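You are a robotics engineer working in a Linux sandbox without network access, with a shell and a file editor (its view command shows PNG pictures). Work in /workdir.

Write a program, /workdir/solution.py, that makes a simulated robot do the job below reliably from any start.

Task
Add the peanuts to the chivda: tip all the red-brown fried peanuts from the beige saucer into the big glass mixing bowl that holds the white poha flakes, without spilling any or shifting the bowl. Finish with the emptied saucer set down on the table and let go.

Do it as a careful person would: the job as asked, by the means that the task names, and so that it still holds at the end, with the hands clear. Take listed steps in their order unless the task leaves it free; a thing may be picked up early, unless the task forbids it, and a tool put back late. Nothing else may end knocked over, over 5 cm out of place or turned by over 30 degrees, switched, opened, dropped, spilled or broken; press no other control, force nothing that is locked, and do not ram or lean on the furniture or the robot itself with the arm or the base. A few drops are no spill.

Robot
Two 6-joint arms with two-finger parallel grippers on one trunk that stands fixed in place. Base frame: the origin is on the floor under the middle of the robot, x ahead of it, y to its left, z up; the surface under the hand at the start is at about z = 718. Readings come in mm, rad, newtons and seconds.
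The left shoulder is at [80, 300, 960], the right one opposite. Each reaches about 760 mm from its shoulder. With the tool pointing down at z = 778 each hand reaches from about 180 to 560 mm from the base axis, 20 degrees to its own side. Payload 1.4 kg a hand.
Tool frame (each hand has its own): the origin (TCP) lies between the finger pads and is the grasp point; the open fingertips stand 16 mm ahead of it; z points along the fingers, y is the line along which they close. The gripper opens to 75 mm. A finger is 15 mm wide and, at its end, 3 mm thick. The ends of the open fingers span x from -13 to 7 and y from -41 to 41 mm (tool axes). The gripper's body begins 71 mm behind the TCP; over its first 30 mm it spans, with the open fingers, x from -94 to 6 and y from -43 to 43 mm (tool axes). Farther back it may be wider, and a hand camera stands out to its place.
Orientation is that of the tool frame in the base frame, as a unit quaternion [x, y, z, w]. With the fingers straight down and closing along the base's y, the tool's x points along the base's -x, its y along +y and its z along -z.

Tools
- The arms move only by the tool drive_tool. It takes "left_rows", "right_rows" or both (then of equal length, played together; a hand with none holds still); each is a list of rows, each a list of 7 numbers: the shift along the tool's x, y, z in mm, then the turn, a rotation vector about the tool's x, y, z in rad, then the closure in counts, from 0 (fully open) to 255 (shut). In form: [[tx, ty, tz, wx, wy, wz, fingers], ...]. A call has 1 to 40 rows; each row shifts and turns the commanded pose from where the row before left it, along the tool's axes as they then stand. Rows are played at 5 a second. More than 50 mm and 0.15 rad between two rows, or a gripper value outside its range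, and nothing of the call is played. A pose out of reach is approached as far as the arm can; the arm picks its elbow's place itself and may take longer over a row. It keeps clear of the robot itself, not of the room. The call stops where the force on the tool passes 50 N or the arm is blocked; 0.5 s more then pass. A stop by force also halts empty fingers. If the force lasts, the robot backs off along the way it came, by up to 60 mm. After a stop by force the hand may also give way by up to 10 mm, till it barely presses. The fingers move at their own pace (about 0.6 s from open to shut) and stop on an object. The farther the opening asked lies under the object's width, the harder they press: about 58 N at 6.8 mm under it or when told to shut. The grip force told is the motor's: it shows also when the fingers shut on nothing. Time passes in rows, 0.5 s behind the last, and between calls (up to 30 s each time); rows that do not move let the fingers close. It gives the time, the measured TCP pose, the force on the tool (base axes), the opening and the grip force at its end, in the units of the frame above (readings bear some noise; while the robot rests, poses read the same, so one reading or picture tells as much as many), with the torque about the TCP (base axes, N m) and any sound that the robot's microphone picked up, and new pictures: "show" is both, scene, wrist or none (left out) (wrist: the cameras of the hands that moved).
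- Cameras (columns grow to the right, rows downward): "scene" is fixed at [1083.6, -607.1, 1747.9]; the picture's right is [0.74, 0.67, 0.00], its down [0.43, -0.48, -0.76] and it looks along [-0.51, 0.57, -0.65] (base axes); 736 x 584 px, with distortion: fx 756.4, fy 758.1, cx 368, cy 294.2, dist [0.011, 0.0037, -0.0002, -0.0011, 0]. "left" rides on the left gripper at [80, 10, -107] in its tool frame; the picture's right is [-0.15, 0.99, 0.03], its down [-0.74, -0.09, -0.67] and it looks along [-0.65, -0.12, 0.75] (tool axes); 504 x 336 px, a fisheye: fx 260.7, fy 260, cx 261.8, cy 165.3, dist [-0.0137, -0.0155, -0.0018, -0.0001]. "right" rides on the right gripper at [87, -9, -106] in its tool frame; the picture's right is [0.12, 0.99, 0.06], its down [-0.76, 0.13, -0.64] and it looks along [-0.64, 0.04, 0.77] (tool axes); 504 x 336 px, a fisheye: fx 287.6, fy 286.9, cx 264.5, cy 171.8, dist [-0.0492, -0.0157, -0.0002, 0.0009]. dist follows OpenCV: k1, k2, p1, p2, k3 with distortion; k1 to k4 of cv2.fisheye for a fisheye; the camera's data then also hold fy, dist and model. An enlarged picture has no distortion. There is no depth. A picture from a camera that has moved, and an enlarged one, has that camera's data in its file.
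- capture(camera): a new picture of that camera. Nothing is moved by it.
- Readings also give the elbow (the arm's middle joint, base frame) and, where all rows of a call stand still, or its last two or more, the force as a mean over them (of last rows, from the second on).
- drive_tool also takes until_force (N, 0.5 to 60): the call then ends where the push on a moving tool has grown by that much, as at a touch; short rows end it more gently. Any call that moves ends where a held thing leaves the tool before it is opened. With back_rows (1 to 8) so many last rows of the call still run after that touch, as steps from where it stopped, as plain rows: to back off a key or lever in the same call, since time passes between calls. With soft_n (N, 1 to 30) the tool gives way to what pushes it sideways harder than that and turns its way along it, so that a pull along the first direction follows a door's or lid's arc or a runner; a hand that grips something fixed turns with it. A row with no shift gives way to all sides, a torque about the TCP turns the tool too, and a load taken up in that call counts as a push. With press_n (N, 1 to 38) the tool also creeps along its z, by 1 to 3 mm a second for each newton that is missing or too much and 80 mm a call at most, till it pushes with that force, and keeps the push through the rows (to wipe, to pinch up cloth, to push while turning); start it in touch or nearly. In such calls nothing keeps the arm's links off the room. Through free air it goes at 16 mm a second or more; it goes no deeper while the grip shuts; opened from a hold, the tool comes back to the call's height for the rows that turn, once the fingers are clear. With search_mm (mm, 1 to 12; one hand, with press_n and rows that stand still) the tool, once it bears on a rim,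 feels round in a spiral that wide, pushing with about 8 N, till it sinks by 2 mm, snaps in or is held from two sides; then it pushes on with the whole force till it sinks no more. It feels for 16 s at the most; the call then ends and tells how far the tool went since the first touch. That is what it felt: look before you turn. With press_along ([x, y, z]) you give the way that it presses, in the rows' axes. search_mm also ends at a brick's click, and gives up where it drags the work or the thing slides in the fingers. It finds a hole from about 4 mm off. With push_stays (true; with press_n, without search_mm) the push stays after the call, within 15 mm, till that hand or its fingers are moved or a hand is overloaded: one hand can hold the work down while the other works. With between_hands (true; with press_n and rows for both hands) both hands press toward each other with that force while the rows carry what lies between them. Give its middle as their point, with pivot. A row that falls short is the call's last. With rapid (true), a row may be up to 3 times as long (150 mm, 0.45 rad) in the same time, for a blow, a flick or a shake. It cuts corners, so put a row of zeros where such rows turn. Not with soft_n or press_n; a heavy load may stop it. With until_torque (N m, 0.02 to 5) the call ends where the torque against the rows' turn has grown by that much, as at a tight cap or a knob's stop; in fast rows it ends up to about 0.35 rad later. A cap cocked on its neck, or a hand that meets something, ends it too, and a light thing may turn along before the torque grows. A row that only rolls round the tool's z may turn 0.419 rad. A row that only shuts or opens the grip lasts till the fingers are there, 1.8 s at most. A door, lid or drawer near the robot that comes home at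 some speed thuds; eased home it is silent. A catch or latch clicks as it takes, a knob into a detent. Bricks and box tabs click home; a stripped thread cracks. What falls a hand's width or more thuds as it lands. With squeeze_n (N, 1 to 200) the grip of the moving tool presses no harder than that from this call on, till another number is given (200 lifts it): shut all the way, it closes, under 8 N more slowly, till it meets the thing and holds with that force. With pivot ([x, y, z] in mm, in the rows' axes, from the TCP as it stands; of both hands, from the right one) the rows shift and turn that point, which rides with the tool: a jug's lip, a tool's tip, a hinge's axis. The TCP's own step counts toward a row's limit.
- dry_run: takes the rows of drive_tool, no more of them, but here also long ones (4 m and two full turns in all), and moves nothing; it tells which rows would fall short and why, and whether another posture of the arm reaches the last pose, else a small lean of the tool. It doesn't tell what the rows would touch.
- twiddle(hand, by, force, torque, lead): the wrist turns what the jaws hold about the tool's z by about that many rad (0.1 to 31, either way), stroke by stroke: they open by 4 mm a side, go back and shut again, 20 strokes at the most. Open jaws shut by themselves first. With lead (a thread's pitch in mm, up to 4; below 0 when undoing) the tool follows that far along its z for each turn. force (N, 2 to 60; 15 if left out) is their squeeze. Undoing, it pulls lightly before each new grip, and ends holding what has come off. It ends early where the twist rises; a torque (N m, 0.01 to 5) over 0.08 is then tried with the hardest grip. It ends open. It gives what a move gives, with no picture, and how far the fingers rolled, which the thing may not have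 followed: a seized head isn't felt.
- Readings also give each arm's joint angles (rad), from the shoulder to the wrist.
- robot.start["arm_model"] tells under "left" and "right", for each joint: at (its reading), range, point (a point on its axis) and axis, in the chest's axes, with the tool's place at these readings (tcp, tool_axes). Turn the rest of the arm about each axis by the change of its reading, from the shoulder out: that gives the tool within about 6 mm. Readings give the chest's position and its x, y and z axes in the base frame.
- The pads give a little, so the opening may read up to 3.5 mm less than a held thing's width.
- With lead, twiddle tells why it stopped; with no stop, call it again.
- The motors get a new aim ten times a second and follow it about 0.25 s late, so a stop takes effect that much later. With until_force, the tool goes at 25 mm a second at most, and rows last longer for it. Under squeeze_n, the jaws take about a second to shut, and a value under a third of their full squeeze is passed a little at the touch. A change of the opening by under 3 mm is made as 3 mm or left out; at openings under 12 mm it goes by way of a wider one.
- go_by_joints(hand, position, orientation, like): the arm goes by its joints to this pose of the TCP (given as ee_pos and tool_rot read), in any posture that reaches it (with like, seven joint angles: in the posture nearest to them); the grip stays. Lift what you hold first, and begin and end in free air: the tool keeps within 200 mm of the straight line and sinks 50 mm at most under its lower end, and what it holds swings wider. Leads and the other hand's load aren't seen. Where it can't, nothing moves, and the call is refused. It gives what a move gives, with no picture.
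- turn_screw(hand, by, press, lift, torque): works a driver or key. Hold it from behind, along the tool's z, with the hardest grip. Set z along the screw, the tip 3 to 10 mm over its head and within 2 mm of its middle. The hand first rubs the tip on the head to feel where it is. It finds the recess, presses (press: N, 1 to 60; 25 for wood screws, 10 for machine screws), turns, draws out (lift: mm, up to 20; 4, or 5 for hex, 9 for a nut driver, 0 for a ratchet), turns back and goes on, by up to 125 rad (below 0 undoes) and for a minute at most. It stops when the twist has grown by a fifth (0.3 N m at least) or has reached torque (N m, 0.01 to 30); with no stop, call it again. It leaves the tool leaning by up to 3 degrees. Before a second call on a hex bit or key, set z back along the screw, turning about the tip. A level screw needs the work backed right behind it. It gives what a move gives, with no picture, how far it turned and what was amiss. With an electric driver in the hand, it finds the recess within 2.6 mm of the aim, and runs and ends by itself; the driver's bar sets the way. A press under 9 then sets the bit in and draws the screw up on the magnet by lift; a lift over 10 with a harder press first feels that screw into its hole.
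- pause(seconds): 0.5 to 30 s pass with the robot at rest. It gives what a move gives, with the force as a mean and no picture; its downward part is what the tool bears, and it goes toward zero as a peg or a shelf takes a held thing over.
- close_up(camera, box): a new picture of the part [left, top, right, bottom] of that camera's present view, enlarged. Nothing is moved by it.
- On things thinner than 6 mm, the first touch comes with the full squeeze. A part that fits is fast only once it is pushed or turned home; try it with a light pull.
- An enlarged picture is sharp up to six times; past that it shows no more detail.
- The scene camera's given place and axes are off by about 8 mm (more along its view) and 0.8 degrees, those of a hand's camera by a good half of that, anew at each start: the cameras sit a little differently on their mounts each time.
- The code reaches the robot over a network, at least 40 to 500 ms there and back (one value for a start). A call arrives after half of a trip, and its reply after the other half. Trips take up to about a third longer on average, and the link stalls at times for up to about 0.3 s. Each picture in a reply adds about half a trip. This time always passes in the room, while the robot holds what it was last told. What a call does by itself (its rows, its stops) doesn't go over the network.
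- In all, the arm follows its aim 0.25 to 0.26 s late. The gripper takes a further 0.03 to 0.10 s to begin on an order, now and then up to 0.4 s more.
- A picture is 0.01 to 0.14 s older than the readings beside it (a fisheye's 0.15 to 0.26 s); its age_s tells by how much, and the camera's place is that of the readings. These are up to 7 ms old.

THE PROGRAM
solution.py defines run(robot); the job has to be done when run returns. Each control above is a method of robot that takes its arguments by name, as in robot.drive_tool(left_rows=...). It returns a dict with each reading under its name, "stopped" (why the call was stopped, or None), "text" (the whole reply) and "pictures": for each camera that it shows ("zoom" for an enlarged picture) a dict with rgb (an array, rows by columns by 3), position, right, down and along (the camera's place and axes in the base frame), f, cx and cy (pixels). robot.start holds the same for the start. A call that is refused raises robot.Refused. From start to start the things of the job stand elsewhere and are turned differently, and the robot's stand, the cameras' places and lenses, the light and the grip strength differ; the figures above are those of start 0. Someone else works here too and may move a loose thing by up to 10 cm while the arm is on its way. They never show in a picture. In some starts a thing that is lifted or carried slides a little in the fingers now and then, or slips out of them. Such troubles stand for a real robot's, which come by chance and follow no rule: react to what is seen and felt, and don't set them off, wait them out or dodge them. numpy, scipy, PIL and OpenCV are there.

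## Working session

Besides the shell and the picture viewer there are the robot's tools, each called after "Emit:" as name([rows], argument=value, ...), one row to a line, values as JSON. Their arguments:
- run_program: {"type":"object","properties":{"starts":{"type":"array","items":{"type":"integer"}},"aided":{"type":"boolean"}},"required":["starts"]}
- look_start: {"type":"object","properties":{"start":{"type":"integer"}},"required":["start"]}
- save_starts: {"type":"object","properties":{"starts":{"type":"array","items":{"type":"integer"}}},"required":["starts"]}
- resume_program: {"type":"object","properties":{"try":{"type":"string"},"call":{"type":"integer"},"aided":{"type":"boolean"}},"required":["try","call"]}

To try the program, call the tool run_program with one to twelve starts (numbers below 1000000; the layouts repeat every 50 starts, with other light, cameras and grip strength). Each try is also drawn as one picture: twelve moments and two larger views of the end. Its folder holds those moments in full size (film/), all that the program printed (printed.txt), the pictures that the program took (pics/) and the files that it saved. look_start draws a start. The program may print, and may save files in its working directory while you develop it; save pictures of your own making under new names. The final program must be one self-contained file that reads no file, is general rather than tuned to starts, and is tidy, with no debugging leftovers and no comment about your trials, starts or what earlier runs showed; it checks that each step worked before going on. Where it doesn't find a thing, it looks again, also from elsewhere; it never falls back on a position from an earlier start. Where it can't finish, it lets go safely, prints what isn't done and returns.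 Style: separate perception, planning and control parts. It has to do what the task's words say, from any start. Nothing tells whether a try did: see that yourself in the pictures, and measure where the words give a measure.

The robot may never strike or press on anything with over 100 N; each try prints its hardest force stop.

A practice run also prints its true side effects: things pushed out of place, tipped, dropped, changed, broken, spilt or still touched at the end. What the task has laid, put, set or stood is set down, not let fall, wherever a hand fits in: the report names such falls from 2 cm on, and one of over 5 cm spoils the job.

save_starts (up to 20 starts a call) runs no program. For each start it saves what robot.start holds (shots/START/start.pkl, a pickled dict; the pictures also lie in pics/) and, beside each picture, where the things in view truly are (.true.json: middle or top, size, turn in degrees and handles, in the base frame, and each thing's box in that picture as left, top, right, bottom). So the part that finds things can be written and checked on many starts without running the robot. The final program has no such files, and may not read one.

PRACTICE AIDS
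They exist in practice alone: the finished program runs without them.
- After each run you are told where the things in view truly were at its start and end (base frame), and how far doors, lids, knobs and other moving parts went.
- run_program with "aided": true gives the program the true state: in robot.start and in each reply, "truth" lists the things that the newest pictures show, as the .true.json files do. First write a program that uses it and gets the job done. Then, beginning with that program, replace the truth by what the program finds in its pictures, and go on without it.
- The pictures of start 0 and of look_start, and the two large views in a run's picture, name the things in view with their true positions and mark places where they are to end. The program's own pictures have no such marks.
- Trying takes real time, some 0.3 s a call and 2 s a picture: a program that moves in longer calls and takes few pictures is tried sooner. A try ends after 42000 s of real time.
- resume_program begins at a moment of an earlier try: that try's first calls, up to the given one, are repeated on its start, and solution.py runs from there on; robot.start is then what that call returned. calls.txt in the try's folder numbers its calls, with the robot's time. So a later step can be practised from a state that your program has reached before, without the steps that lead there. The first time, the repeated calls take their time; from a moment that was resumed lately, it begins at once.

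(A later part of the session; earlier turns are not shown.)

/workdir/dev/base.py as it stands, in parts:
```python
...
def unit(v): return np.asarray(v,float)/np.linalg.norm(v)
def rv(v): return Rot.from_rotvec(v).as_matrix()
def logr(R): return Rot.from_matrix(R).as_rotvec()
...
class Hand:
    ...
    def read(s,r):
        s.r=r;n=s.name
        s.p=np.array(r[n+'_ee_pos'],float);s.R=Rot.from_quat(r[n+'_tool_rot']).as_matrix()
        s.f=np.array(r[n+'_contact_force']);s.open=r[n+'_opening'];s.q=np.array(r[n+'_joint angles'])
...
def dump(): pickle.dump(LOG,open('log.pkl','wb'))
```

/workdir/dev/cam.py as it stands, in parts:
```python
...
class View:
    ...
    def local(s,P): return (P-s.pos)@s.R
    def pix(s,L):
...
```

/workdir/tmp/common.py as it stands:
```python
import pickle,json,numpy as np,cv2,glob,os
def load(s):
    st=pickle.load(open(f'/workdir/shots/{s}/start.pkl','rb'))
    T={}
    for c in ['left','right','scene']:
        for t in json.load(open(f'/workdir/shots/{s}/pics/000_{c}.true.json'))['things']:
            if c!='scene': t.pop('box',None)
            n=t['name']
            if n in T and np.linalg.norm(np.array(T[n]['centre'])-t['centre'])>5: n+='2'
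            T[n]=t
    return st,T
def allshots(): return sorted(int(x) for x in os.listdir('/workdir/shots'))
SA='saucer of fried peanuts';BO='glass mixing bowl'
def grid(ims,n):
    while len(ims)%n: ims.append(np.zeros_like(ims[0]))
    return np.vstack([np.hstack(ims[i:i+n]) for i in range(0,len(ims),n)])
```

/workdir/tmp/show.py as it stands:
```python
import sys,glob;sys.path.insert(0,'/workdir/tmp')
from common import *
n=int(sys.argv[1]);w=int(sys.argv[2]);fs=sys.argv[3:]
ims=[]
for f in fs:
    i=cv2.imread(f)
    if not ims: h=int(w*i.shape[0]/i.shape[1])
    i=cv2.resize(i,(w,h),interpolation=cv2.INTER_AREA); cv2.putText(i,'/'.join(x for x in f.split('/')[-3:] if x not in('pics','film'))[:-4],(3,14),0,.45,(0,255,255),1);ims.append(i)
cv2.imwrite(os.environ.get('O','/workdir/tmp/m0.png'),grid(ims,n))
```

View /workdir/tmp/m0.png

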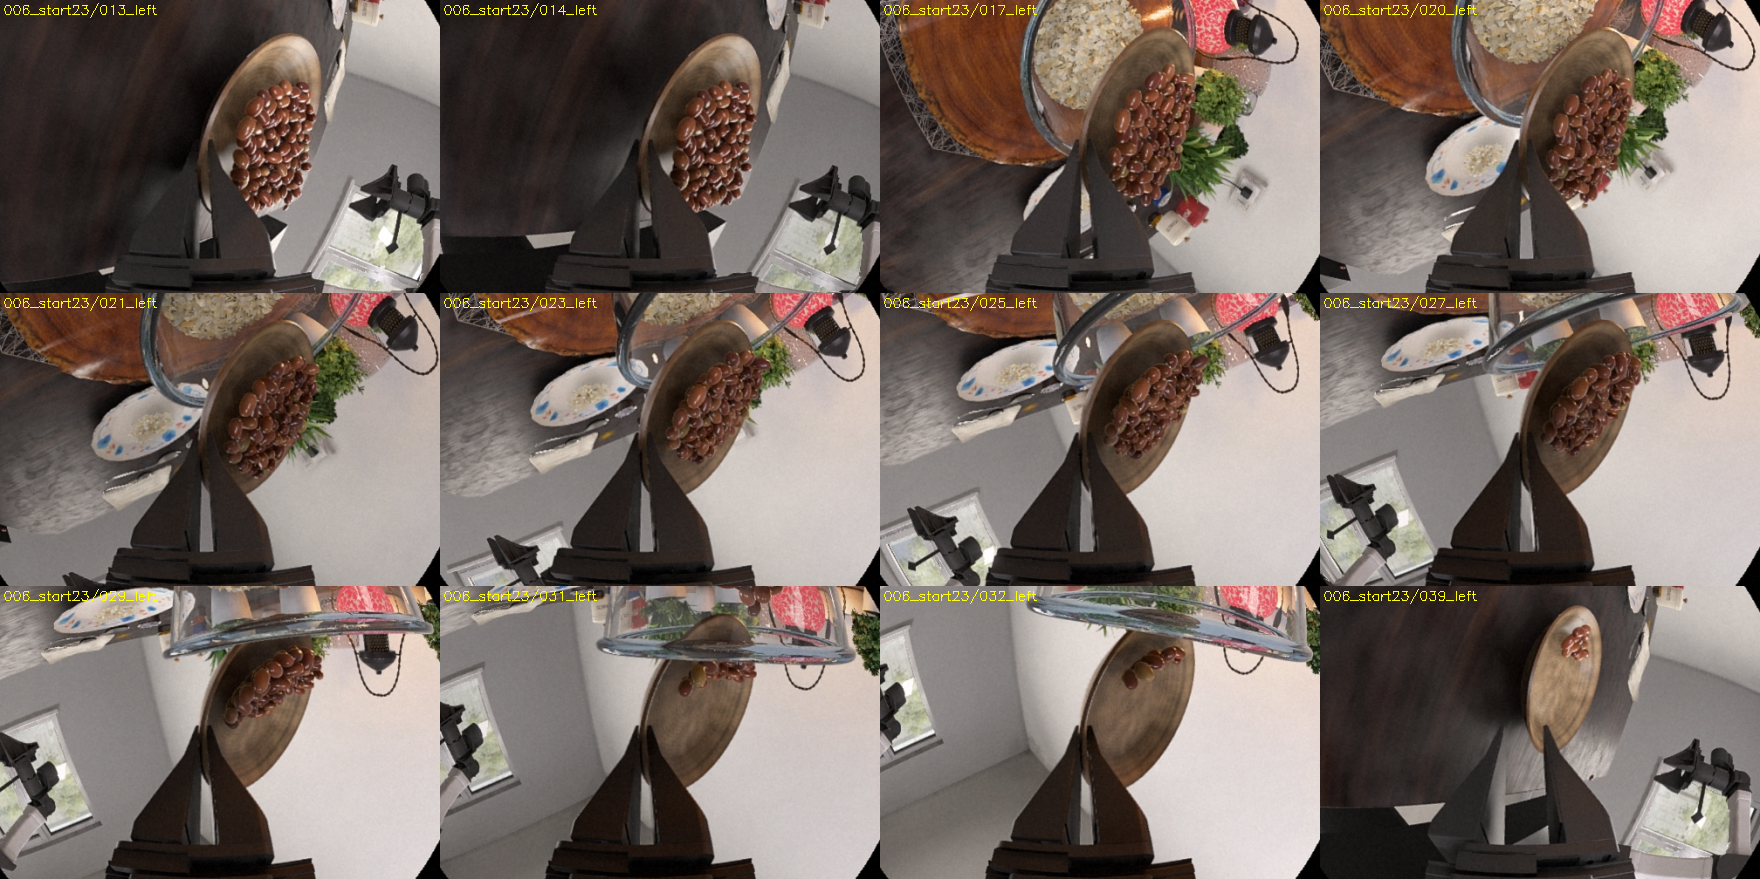

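View /workdir/tmp/m1.png

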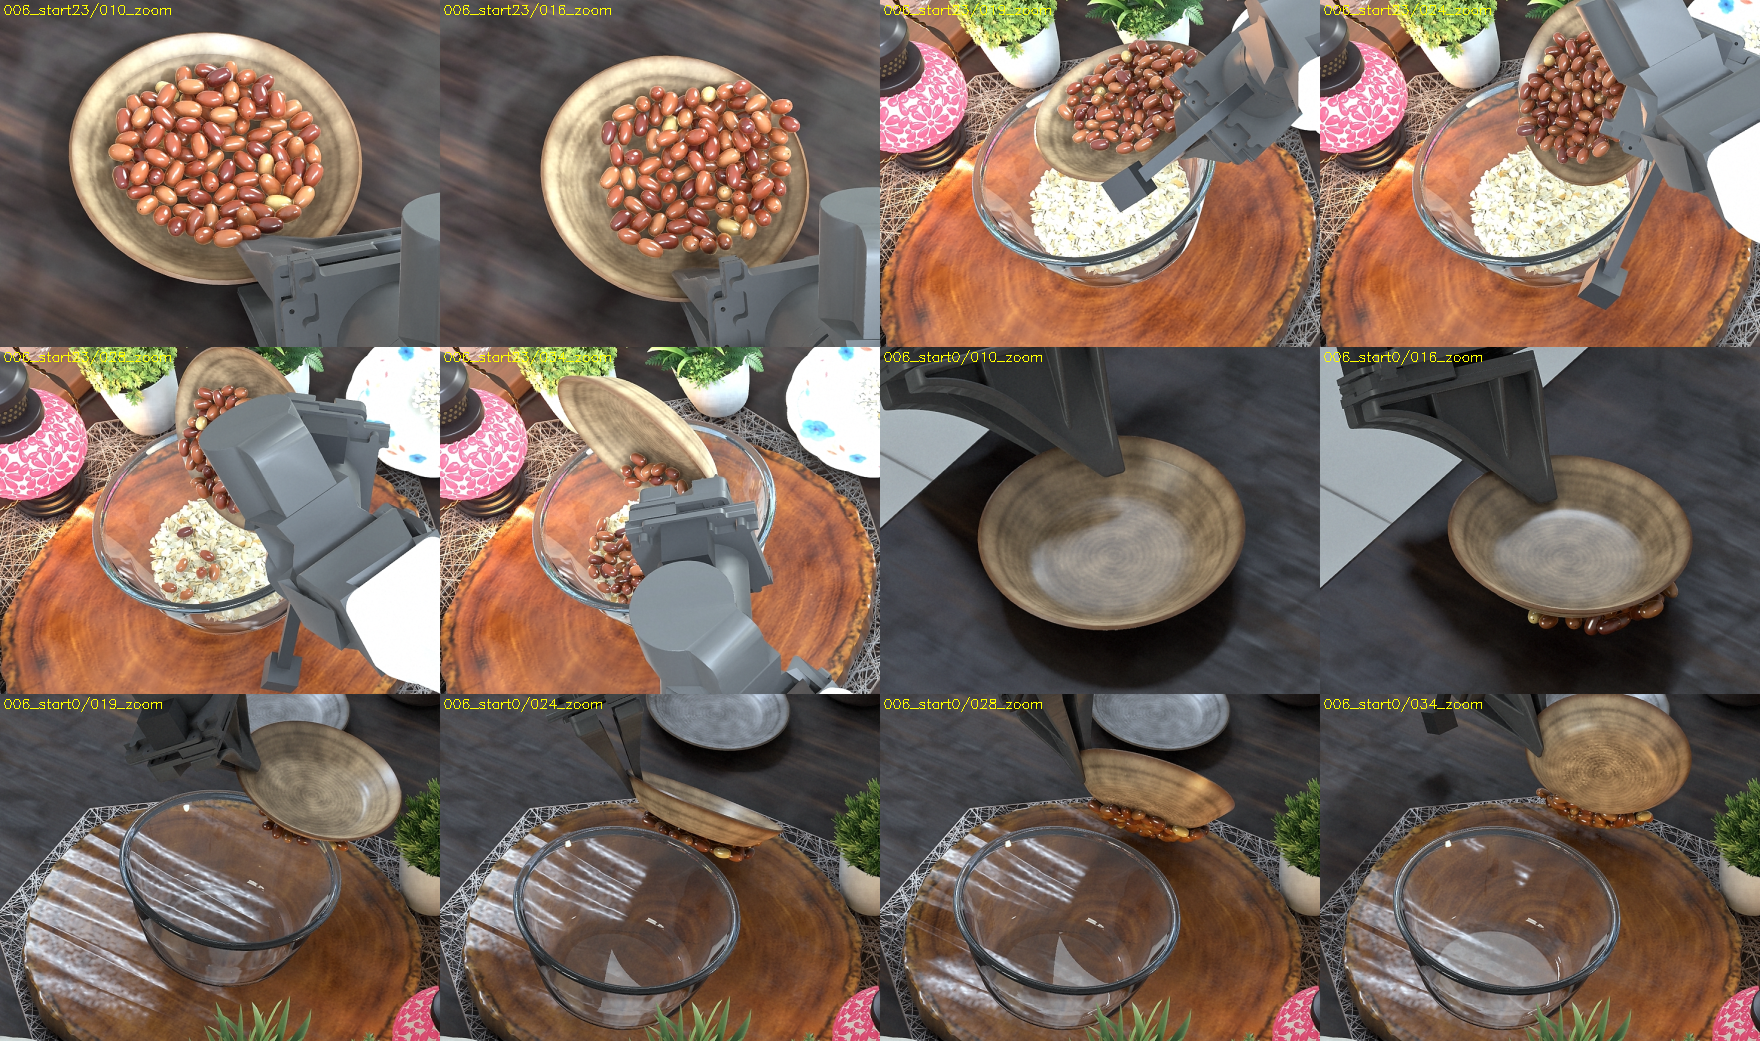

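```bash
cd /workdir; cat > tmp/a2.py <<'E'
import sys
exec(open('/workdir/dev/base.py').read());exec(open('/workdir/dev/cam.py').read())
from common import *
np.set_printoptions(suppress=True,linewidth=200,precision=2)
def fk(m,q):
    R=np.eye(3);t=np.zeros(3);J=[]
    for i in (0,1,3,4,5,6):
        a=unit(m['axis'][i]);p=np.array(m['point'][i])+[0,0,960]
        J.append((R@a,R@p+t))
        Q=rv(a*(q[i]-m['at'][i]));t=t+R@(p-Q@p);R=R@Q
    P=R@(np.array(m['tcp'])+[0,0,960])+t
    return P,R@np.array(m['tool_axes']).T,np.array([np.r_[np.cross(a,P-p),a] for a,p in J]).T
L=pickle.load(open('/workdir/runs/006_start0/log.pkl','rb'))
print(L[3]['r']['text'][:300],[k for k in L[3]['r'] if not k.startswith(('left','right'))]); print(L[3]['r']['text'][-300:])
L=pickle.load(open('/workdir/runs/006_start23/log.pkl','rb'))
m=L[1]['r']['arm_model']['left']
for e in L[2:]:
    r=e['r'];q=np.array(r['left_joint angles']);P,R,J=fk(m,q);Rt=Rot.from_quat(r['left_tool_rot']).as_matrix()
    qc=q.copy()
    for i in range(8):
        P2,R2,J2=fk(m,qc);qc[[0,1,3,4,5,6]]+=np.linalg.solve(J2,np.r_[e['cp']-P2,logr(e['cR']@R2.T)])
    tau=J.T@np.r_[np.array(r['left_contact_force'])/1000,r['left_ft_torque']]
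    S={t['name']:t for t in r['truth']}[SA]
    print(np.linalg.norm(P-r['left_ee_pos']).round(1),'dq',np.degrees(q-qc)[[0,1,3,4,5,6]],'tau',tau,((np.array(S['centre'])-r['left_ee_pos'])@Rt).round(0))
for s in (0,49):
  for h in('left','right'):
    m=load(s)[0]['arm_model'][h]
    P,R,J=fk(m,[0,0,0,np.pi/2,0,np.pi/2,0]);print(P,R.round(3).tolist());
    p=np.array(m['point']);print(np.linalg.norm(np.diff(p,axis=0),axis=1))
print(J)
E
cd tmp; python3 a2.py; cd ..; python3 tmp/show.py 2 756 runs/006_start*/pics/00[789]_left.png
```

```text
t: 7.7
left_ee_pos: [270.7, 170.9, 857.3]
left_tool_rot: [0.739, 0.541, 0.173, 0.362]
left_contact_force: [1.9, -0.8, 1.5]
left_ft_torque: [0.02, 0.07, -0.02]
left_opening: 24.5
left_gripper_force: 0.0
left_joint angles: [0.908, -0.469, 0.0, 3.004, -0.176, 1.871, -1.096]
left_elbow: [-1.1, 378.1, 11 ['stopped', 'text', 't', 'chest position', 'chest axes', 'truth', 'pictures']
ng: 74.9
right_gripper_force: 0.1
right_joint angles: [-0.675, 0.216, 0.0, 1.517, 1.408, 1.58, 0.014]
right_elbow: [119.8, -347.9, 1218.1]
left joints allow a turn about the tool's z of: [0.175, -2.793]
chest position: [0.0, 0.0, 960.0]
chest axes: [[1.0, 0.0, 0.0], [0.0, 1.0, 0.0], [0.0, 0.0, 1.0]]
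0.4 dq [ 0.12  0.83  0.26 -0.26 -0.04  0.02] tau [ 0.23  0.83  1.35  0.63 -0.1   0.01] [  61. -346.   99.]
0.6 dq [ 0.17  0.18 -0.35  0.49  0.47  0.47] tau [-0.19 -0.3  -0.85 -0.41  0.15 -0.04] [ -2.  11. 196.]
0.6 dq [ 0.13 -0.87  0.02  0.73  0.34 -0.13] tau [ 0.04 -0.81 -0.63 -0.34  0.16 -0.11] [ 12.  32. 112.]
0.4 dq [ 0.14 -0.63  0.61  0.15  0.12  0.05] tau [ 0.15 -0.59 -0.26 -0.2   0.05  0.01] [ 7. 37. 88.]
0.5 dq [ 0.1  -0.85  0.68  0.7   0.02  0.31] tau [ 0.13 -0.14  0.52  0.18  0.03  0.02] [ 6. 36. 82.]
0.5 dq [ 0.45 -1.87  1.26  1.16  0.52  0.42] tau [ 0.7  -1.27  1.71  0.33  0.19  0.08] [ 7. 34. 59.]
0.5 dq [ 0.51 -0.95  0.58  1.16  0.64  0.42] tau [ 0.25 -0.75 -0.04 -0.15  0.08 -0.  ] [ 7. 34. 56.]
0.2 dq [ 0.22 -0.15  0.4  -0.33  0.41  0.36] tau [ 0.21  0.48  1.08  0.46 -0.04  0.07] [-0. 32. 56.]
0.6 dq [ 0.11 -0.03  0.52  0.76 -0.28  0.02] tau [ 0.19  0.34  0.66  0.31 -0.09  0.14] [-2. 42. 49.]
0.4 dq [ 0.11  1.    1.09  2.03 -0.39  0.13] tau [ 0.13  1.68  1.67  0.92 -0.26  0.13] [-3. 41. 49.]
0.1 dq [-0.13  1.23  0.62  2.18 -1.51 -0.05] tau [-0.01  1.65  1.47  1.2  -0.14  0.19] [-5. 40. 58.]
0.1 dq [-0.04  1.52  1.36  2.43 -0.15 -0.17] tau [ 0.43  0.97 -0.65 -1.56 -0.21 -0.3 ] [-2. 40. 60.]
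0.9 dq [-0.07  2.19 -0.17  3.79 -0.22  0.04] tau [ 0.04  0.82 -0.21 -0.62  0.02 -0.09] [-0. 39. 60.]
0.6 dq [0.02 1.9  0.29 3.42 0.13 0.39] tau [ 0.34 -0.2  -1.46 -1.17 -0.02 -0.12] [ 1. 39. 60.]
0.3 dq [0.06 1.87 0.43 3.15 0.34 0.32] tau [-0.2   0.96 -0.61 -0.68  0.29 -0.04] [ 2. 40. 61.]
0.3 dq [-0.01  1.7   0.28  3.61  0.4   0.43] tau [-0.28  0.83 -0.46 -0.38  0.35 -0.03] [ 3. 42. 60.]
0.7 dq [0.11 1.87 0.31 3.44 0.4  0.53] tau [0.39 2.01 0.58 0.28 0.3  0.06] [ 3. 42. 60.]
0.6 dq [-0.04  1.    0.21  3.13  0.14  0.64] tau [0.28 0.83 0.14 0.21 0.19 0.06] [ 3. 43. 60.]
0.5 dq [ 0.01  0.39  0.18  2.27 -0.09  0.8 ] tau [ 0.41 -0.53 -0.23 -0.05 -0.07  0.13] [ 1. 45. 60.]
0.4 dq [-0.18 -0.57  0.5   2.52 -0.85  0.54] tau [ 0.72 -0.9  -0.64 -0.25 -0.19 -0.03] [ 4. 40. 58.]
0.7 dq [-0.06 -0.55  0.12  0.59 -0.8   0.42] tau [ 0.15 -1.4  -1.   -0.58  0.03 -0.1 ] [ 5. 41. 57.]
0.5 dq [-0.06 -0.66  0.12  0.48 -0.85  0.36] tau [ 0.07  0.05  0.12  0.14 -0.06 -0.  ] [ 6. 36. 64.]
1.1 dq [-0.28  0.65 -0.32 -1.26 -0.59 -0.16] tau [-0.    0.28 -1.01 -0.3  -0.21 -0.1 ] [  5.  33. 111.]
[ 565.29  299.96 1239.98] [[0.0, 0.0, 1.0], [-0.0, 1.0, -0.0], [-1.0, -0.0, 0.0]]
[ 45.53   0.   264.04 252.28  83.88  52.97]
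[ 565.27 -300.   1240.01] [[-0.0, 0.0, 1.0], [0.0, 1.0, -0.0], [-1.0, -0.0, -0.0]]
[ 45.53   0.   263.99 252.21  83.9   53.03]
[ 565.28  299.95 1239.88] [[-0.0, 0.0, 1.0], [0.0, 1.0, -0.0], [-1.0, 0.0, -0.0]]
[ 45.55   0.   263.97 252.24  83.84  52.91]
[ 565.29 -300.05 1239.99] [[0.0, 0.0, 1.0], [-0.0, 1.0, -0.0], [-1.0, -0.0, 0.0]]
[ 45.53   0.   263.99 252.29  83.85  53.03]
[[   0.05  279.99   16.    -44.02   -0.08    0.  ]
 [ 505.29   -0.02   -0.      0.   -166.28   44.01]
 [  -0.   -485.29 -485.28 -240.24   -0.     -0.04]
 [   0.      0.      0.      0.      0.      1.  ]
 [   0.      1.      1.      1.     -0.     -0.  ]
 [   1.      0.      0.     -0.     -1.      0.  ]]
```

```bash
cd /workdir; cat > dev/det.py <<'E'
from scipy import fft
from scipy.ndimage import maximum_filter
def log_colour(rgb):
    return np.log(rgb.astype(np.float32)+12)
def top_view(v,z,centre,half,cell):
    g=np.arange(-half,half+1e-6,cell)
    P=np.stack(np.broadcast_arrays(centre[0]+g[None,:],centre[1]+g[:,None],z),-1)
    L=v.local(P);uv=v.pix(L).astype(np.float32);H,W=v.rgb.shape[:2]
    ok=(uv[...,0]>1)&(uv[...,1]>1)&(uv[...,0]<W-2)&(uv[...,1]<H-2)&(L[...,2]>.45*np.linalg.norm(L,axis=-1))
    r=np.flatnonzero(ok.any(1));c=np.flatnonzero(ok.any(0));s=np.s_[r[0]:r[-1]+1,c[0]:c[-1]+1]
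    im=cv2.remap(cv2.GaussianBlur(log_colour(v.rgb),(0,0),.7),uv[s][...,0].copy(),uv[s][...,1].copy(),cv2.INTER_LINEAR,borderMode=cv2.BORDER_REPLICATE)
    return im,ok[s],P[s]
def rings(v,z,centre,half,radii,cell=2.5,count=40):
    im,ok,P=top_view(v,z,centre,half,cell)
    light=im.mean(2);warm=im[...,0]-im[...,2]
    T=0
    for ch in (light,warm):
        g=(cv2.Scharr(ch,-1,1,0)+1j*cv2.Scharr(ch,-1,0,1))/32
        T=T+g*g
    blur=lambda a:cv2.GaussianBlur(a,(0,0),1.)
    T=((blur(T.real)+1j*blur(T.imag))/(blur(abs(T))+.04**2)*ok).astype(np.complex64)
    m=int(max(radii)/cell)+3
    shape=[fft.next_fast_len(n+2*m) for n in T.shape];FT=fft.fft2(T,shape)
    k=np.arange(-m,m+1);k=k[None]+1j*k[:,None];S=[]
    for r in radii:
        w=np.clip(1-abs(abs(k)-r/cell),0,1);K=(w/w.sum()*np.exp(-2j*np.angle(k))).astype(np.complex64)
        S.append(fft.ifft2(FT*fft.fft2(K,shape)).real[m:m+T.shape[0],m:m+T.shape[1]])
    S=np.array(S);pk=np.argwhere((S==maximum_filter(S,(5,7,7)))&(S>.2));pk=pk[np.argsort(-S[tuple(pk.T)])][:count]
    out=[];e=np.exp(2j*np.pi*np.arange(72)/72)
    for i,y,x in pk:
        def at(ch,fr):
            q=x+1j*y+np.array(fr)[:,None]*radii[i]/cell*e
            return map_coordinates(ch,[q.imag,q.real],order=1,mode='nearest')
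        seen=at(ok.astype(np.float32),[1.])[0]>.5
        med=lambda a:float(np.median(a[seen]))
        I=[.84,.9];O=[1.15,1.25];green=im[...,1]-(im[...,0]+im[...,2])/2
        on=at(warm,[.95,.975,1,1.025,1.05]).min(0)
        out.append(dict(c=P[y,x],r=radii[i],s=S[i,y,x],seen=seen.mean(),dl=med((at(light,I)-at(light,O)).mean(0)),dw=med((at(warm,I)-at(warm,O)).mean(0)),dg=med((at(green,I)-at(green,O)).mean(0)),
            wi=med(at(warm,I).mean(0))-np.median(warm[ok]),wo=med(at(warm,O).mean(0))-np.median(warm[ok]),dip=med(np.minimum(at(warm,I).mean(0),at(warm,O).mean(0))-on),dipi=med(at(warm,I).mean(0)-on)))
    return out
E
cat > tmp/a3.py <<'E'
import sys,time
for f in('base','cam','det'):exec(open(f'/workdir/dev/{f}.py').read())
from common import *
R=[]
for s in allshots():
    st,T=load(s);v=View(st['pictures']['scene']);t0=time.time()
    C=rings(v,800.,[300,0],1300,np.arange(52,112,2.5),count=60)
    for c in C:
        c['st']=s;c['lab']='-'
        for n,t in T.items():
            if 'foot_top_z' not in t: continue
            P=np.r_[t['centre'][:2],t['foot_top_z'][1]-2];k=(800-v.pos[2])/(P[2]-v.pos[2]);Q=v.pos+k*(P-v.pos);r=t['size'][0]/2*k
            if np.linalg.norm(Q-c['c'])<60 and abs(c['r']/r-.98)<.07 and not any(o.get('lab')==n for o in C): c['lab']=n;c['err']=np.linalg.norm(Q-c['c']);c['rr']=c['r']/r
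            elif np.linalg.norm(Q-c['c'])<60 and c['lab']=='-': c['lab']='~'+n
    R+=C
    for n in(SA,BO):
        if not any(c['lab']==n for c in C):print(s,'missing',n)
print(time.time()-t0)
pickle.dump(R,open('cands.pkl','wb'))
for n in sorted(set(c['lab'] for c in R)):
    X=[c for c in R if c['lab']==n]
    if len(X)<15:continue
    print(n,len(X),' '.join(f"{k}:"+'/'.join('%.2f'%x for x in np.percentile([c[k] for c in X],[0,50,100])) for k in ['s','dl','dw','dg','wi','wo','dip','dipi']+(['err','rr'] if n in(SA,BO) else [])))
E
cd tmp; python3 a3.py
```

```text
25 missing glass mixing bowl
37 missing saucer of fried peanuts
42 missing glass mixing bowl
1.2362711429595947
- 2275 s:0.30/0.39/0.97 dl:-0.94/0.02/1.48 dw:-0.83/-0.00/0.68 dg:-0.41/0.00/0.49 wi:-0.79/0.02/1.05 wo:-0.53/0.02/0.87 dip:-0.39/-0.01/0.05 dipi:-0.39/0.01/0.49
flowered plate 55 s:0.39/0.87/0.97 dl:0.16/1.14/1.53 dw:-0.26/-0.14/-0.00 dg:0.00/0.03/0.09 wi:-0.14/-0.03/0.08 wo:-0.02/0.08/0.15 dip:-0.04/-0.02/0.17 dipi:-0.04/-0.02/0.22
glass mixing bowl 58 s:0.47/0.85/0.96 dl:0.04/0.23/0.41 dw:-0.59/-0.24/0.03 dg:-0.06/-0.01/0.07 wi:0.15/0.35/0.52 wo:0.18/0.58/1.04 dip:0.02/0.21/0.42 dipi:0.08/0.29/0.43 err:0.77/13.84/32.70 rr:0.92/0.98/1.04
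saucer of chana dal 33 s:0.45/0.90/0.97 dl:0.27/0.78/1.25 dw:-0.19/-0.07/0.02 dg:0.01/0.02/0.05 wi:-0.05/0.01/0.15 wo:-0.01/0.08/0.19 dip:-0.04/-0.01/0.03 dipi:-0.04/-0.01/0.06
saucer of fried peanuts 59 s:0.65/0.95/0.98 dl:0.11/0.74/1.14 dw:0.17/0.28/0.41 dg:-0.00/0.05/0.09 wi:0.28/0.35/0.46 wo:-0.05/0.06/0.15 dip:-0.17/-0.09/-0.01 dipi:0.03/0.18/0.36 err:5.47/14.18/32.96 rr:0.95/0.99/1.04
~flowered plate 281 s:0.31/0.39/0.82 dl:-0.07/0.23/1.26 dw:-0.24/-0.01/0.08 dg:-0.01/0.01/0.07 wi:-0.14/-0.00/0.14 wo:-0.06/0.02/0.16 dip:-0.07/-0.01/0.03 dipi:-0.03/0.00/0.08
~glass mixing bowl 353 s:0.31/0.42/0.87 dl:-0.07/0.11/0.73 dw:-0.56/-0.03/0.32 dg:-0.05/0.00/0.15 wi:-0.02/0.27/0.89 wo:-0.01/0.39/0.88 dip:-0.17/-0.01/0.18 dipi:-0.10/0.05/0.40
~round wooden board 47 s:0.32/0.41/0.83 dl:-0.14/0.13/0.88 dw:-0.59/-0.06/0.67 dg:-0.03/0.00/0.09 wi:-0.03/0.32/0.86 wo:-0.01/0.43/0.92 dip:-0.14/-0.03/0.00 dipi:-0.14/0.02/0.22
~saucer of chana dal 58 s:0.33/0.47/0.83 dl:-0.55/0.18/1.00 dw:-0.17/-0.01/0.32 dg:-0.01/0.01/0.06 wi:-0.04/0.04/0.42 wo:-0.03/0.06/0.21 dip:-0.06/-0.01/0.05 dipi:-0.06/0.01/0.31
~saucer of fried peanuts 186 s:0.31/0.45/0.96 dl:-0.69/0.02/0.93 dw:-0.20/0.08/0.30 dg:-0.06/0.00/0.06 wi:-0.00/0.18/0.50 wo:-0.06/0.08/0.39 dip:-0.08/-0.01/0.01 dipi:-0.06/0.05/0.20
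~steel snack bowl 67 s:0.34/0.44/0.67 dl:-0.42/-0.06/0.87 dw:-0.08/0.00/0.04 dg:-0.02/0.00/0.03 wi:-0.03/0.04/0.10 wo:-0.02/0.04/0.10 dip:-0.02/-0.00/0.01 dipi:-0.02/0.01/0.04
~steel snack bowl2 71 s:0.36/0.42/0.95 dl:-0.44/0.00/0.90 dw:-0.11/0.00/0.05 dg:-0.02/0.01/0.05 wi:-0.01/0.05/0.11 wo:-0.00/0.06/0.14 dip:-0.06/-0.01/0.01 dipi:-0.04/0.01/0.06
```

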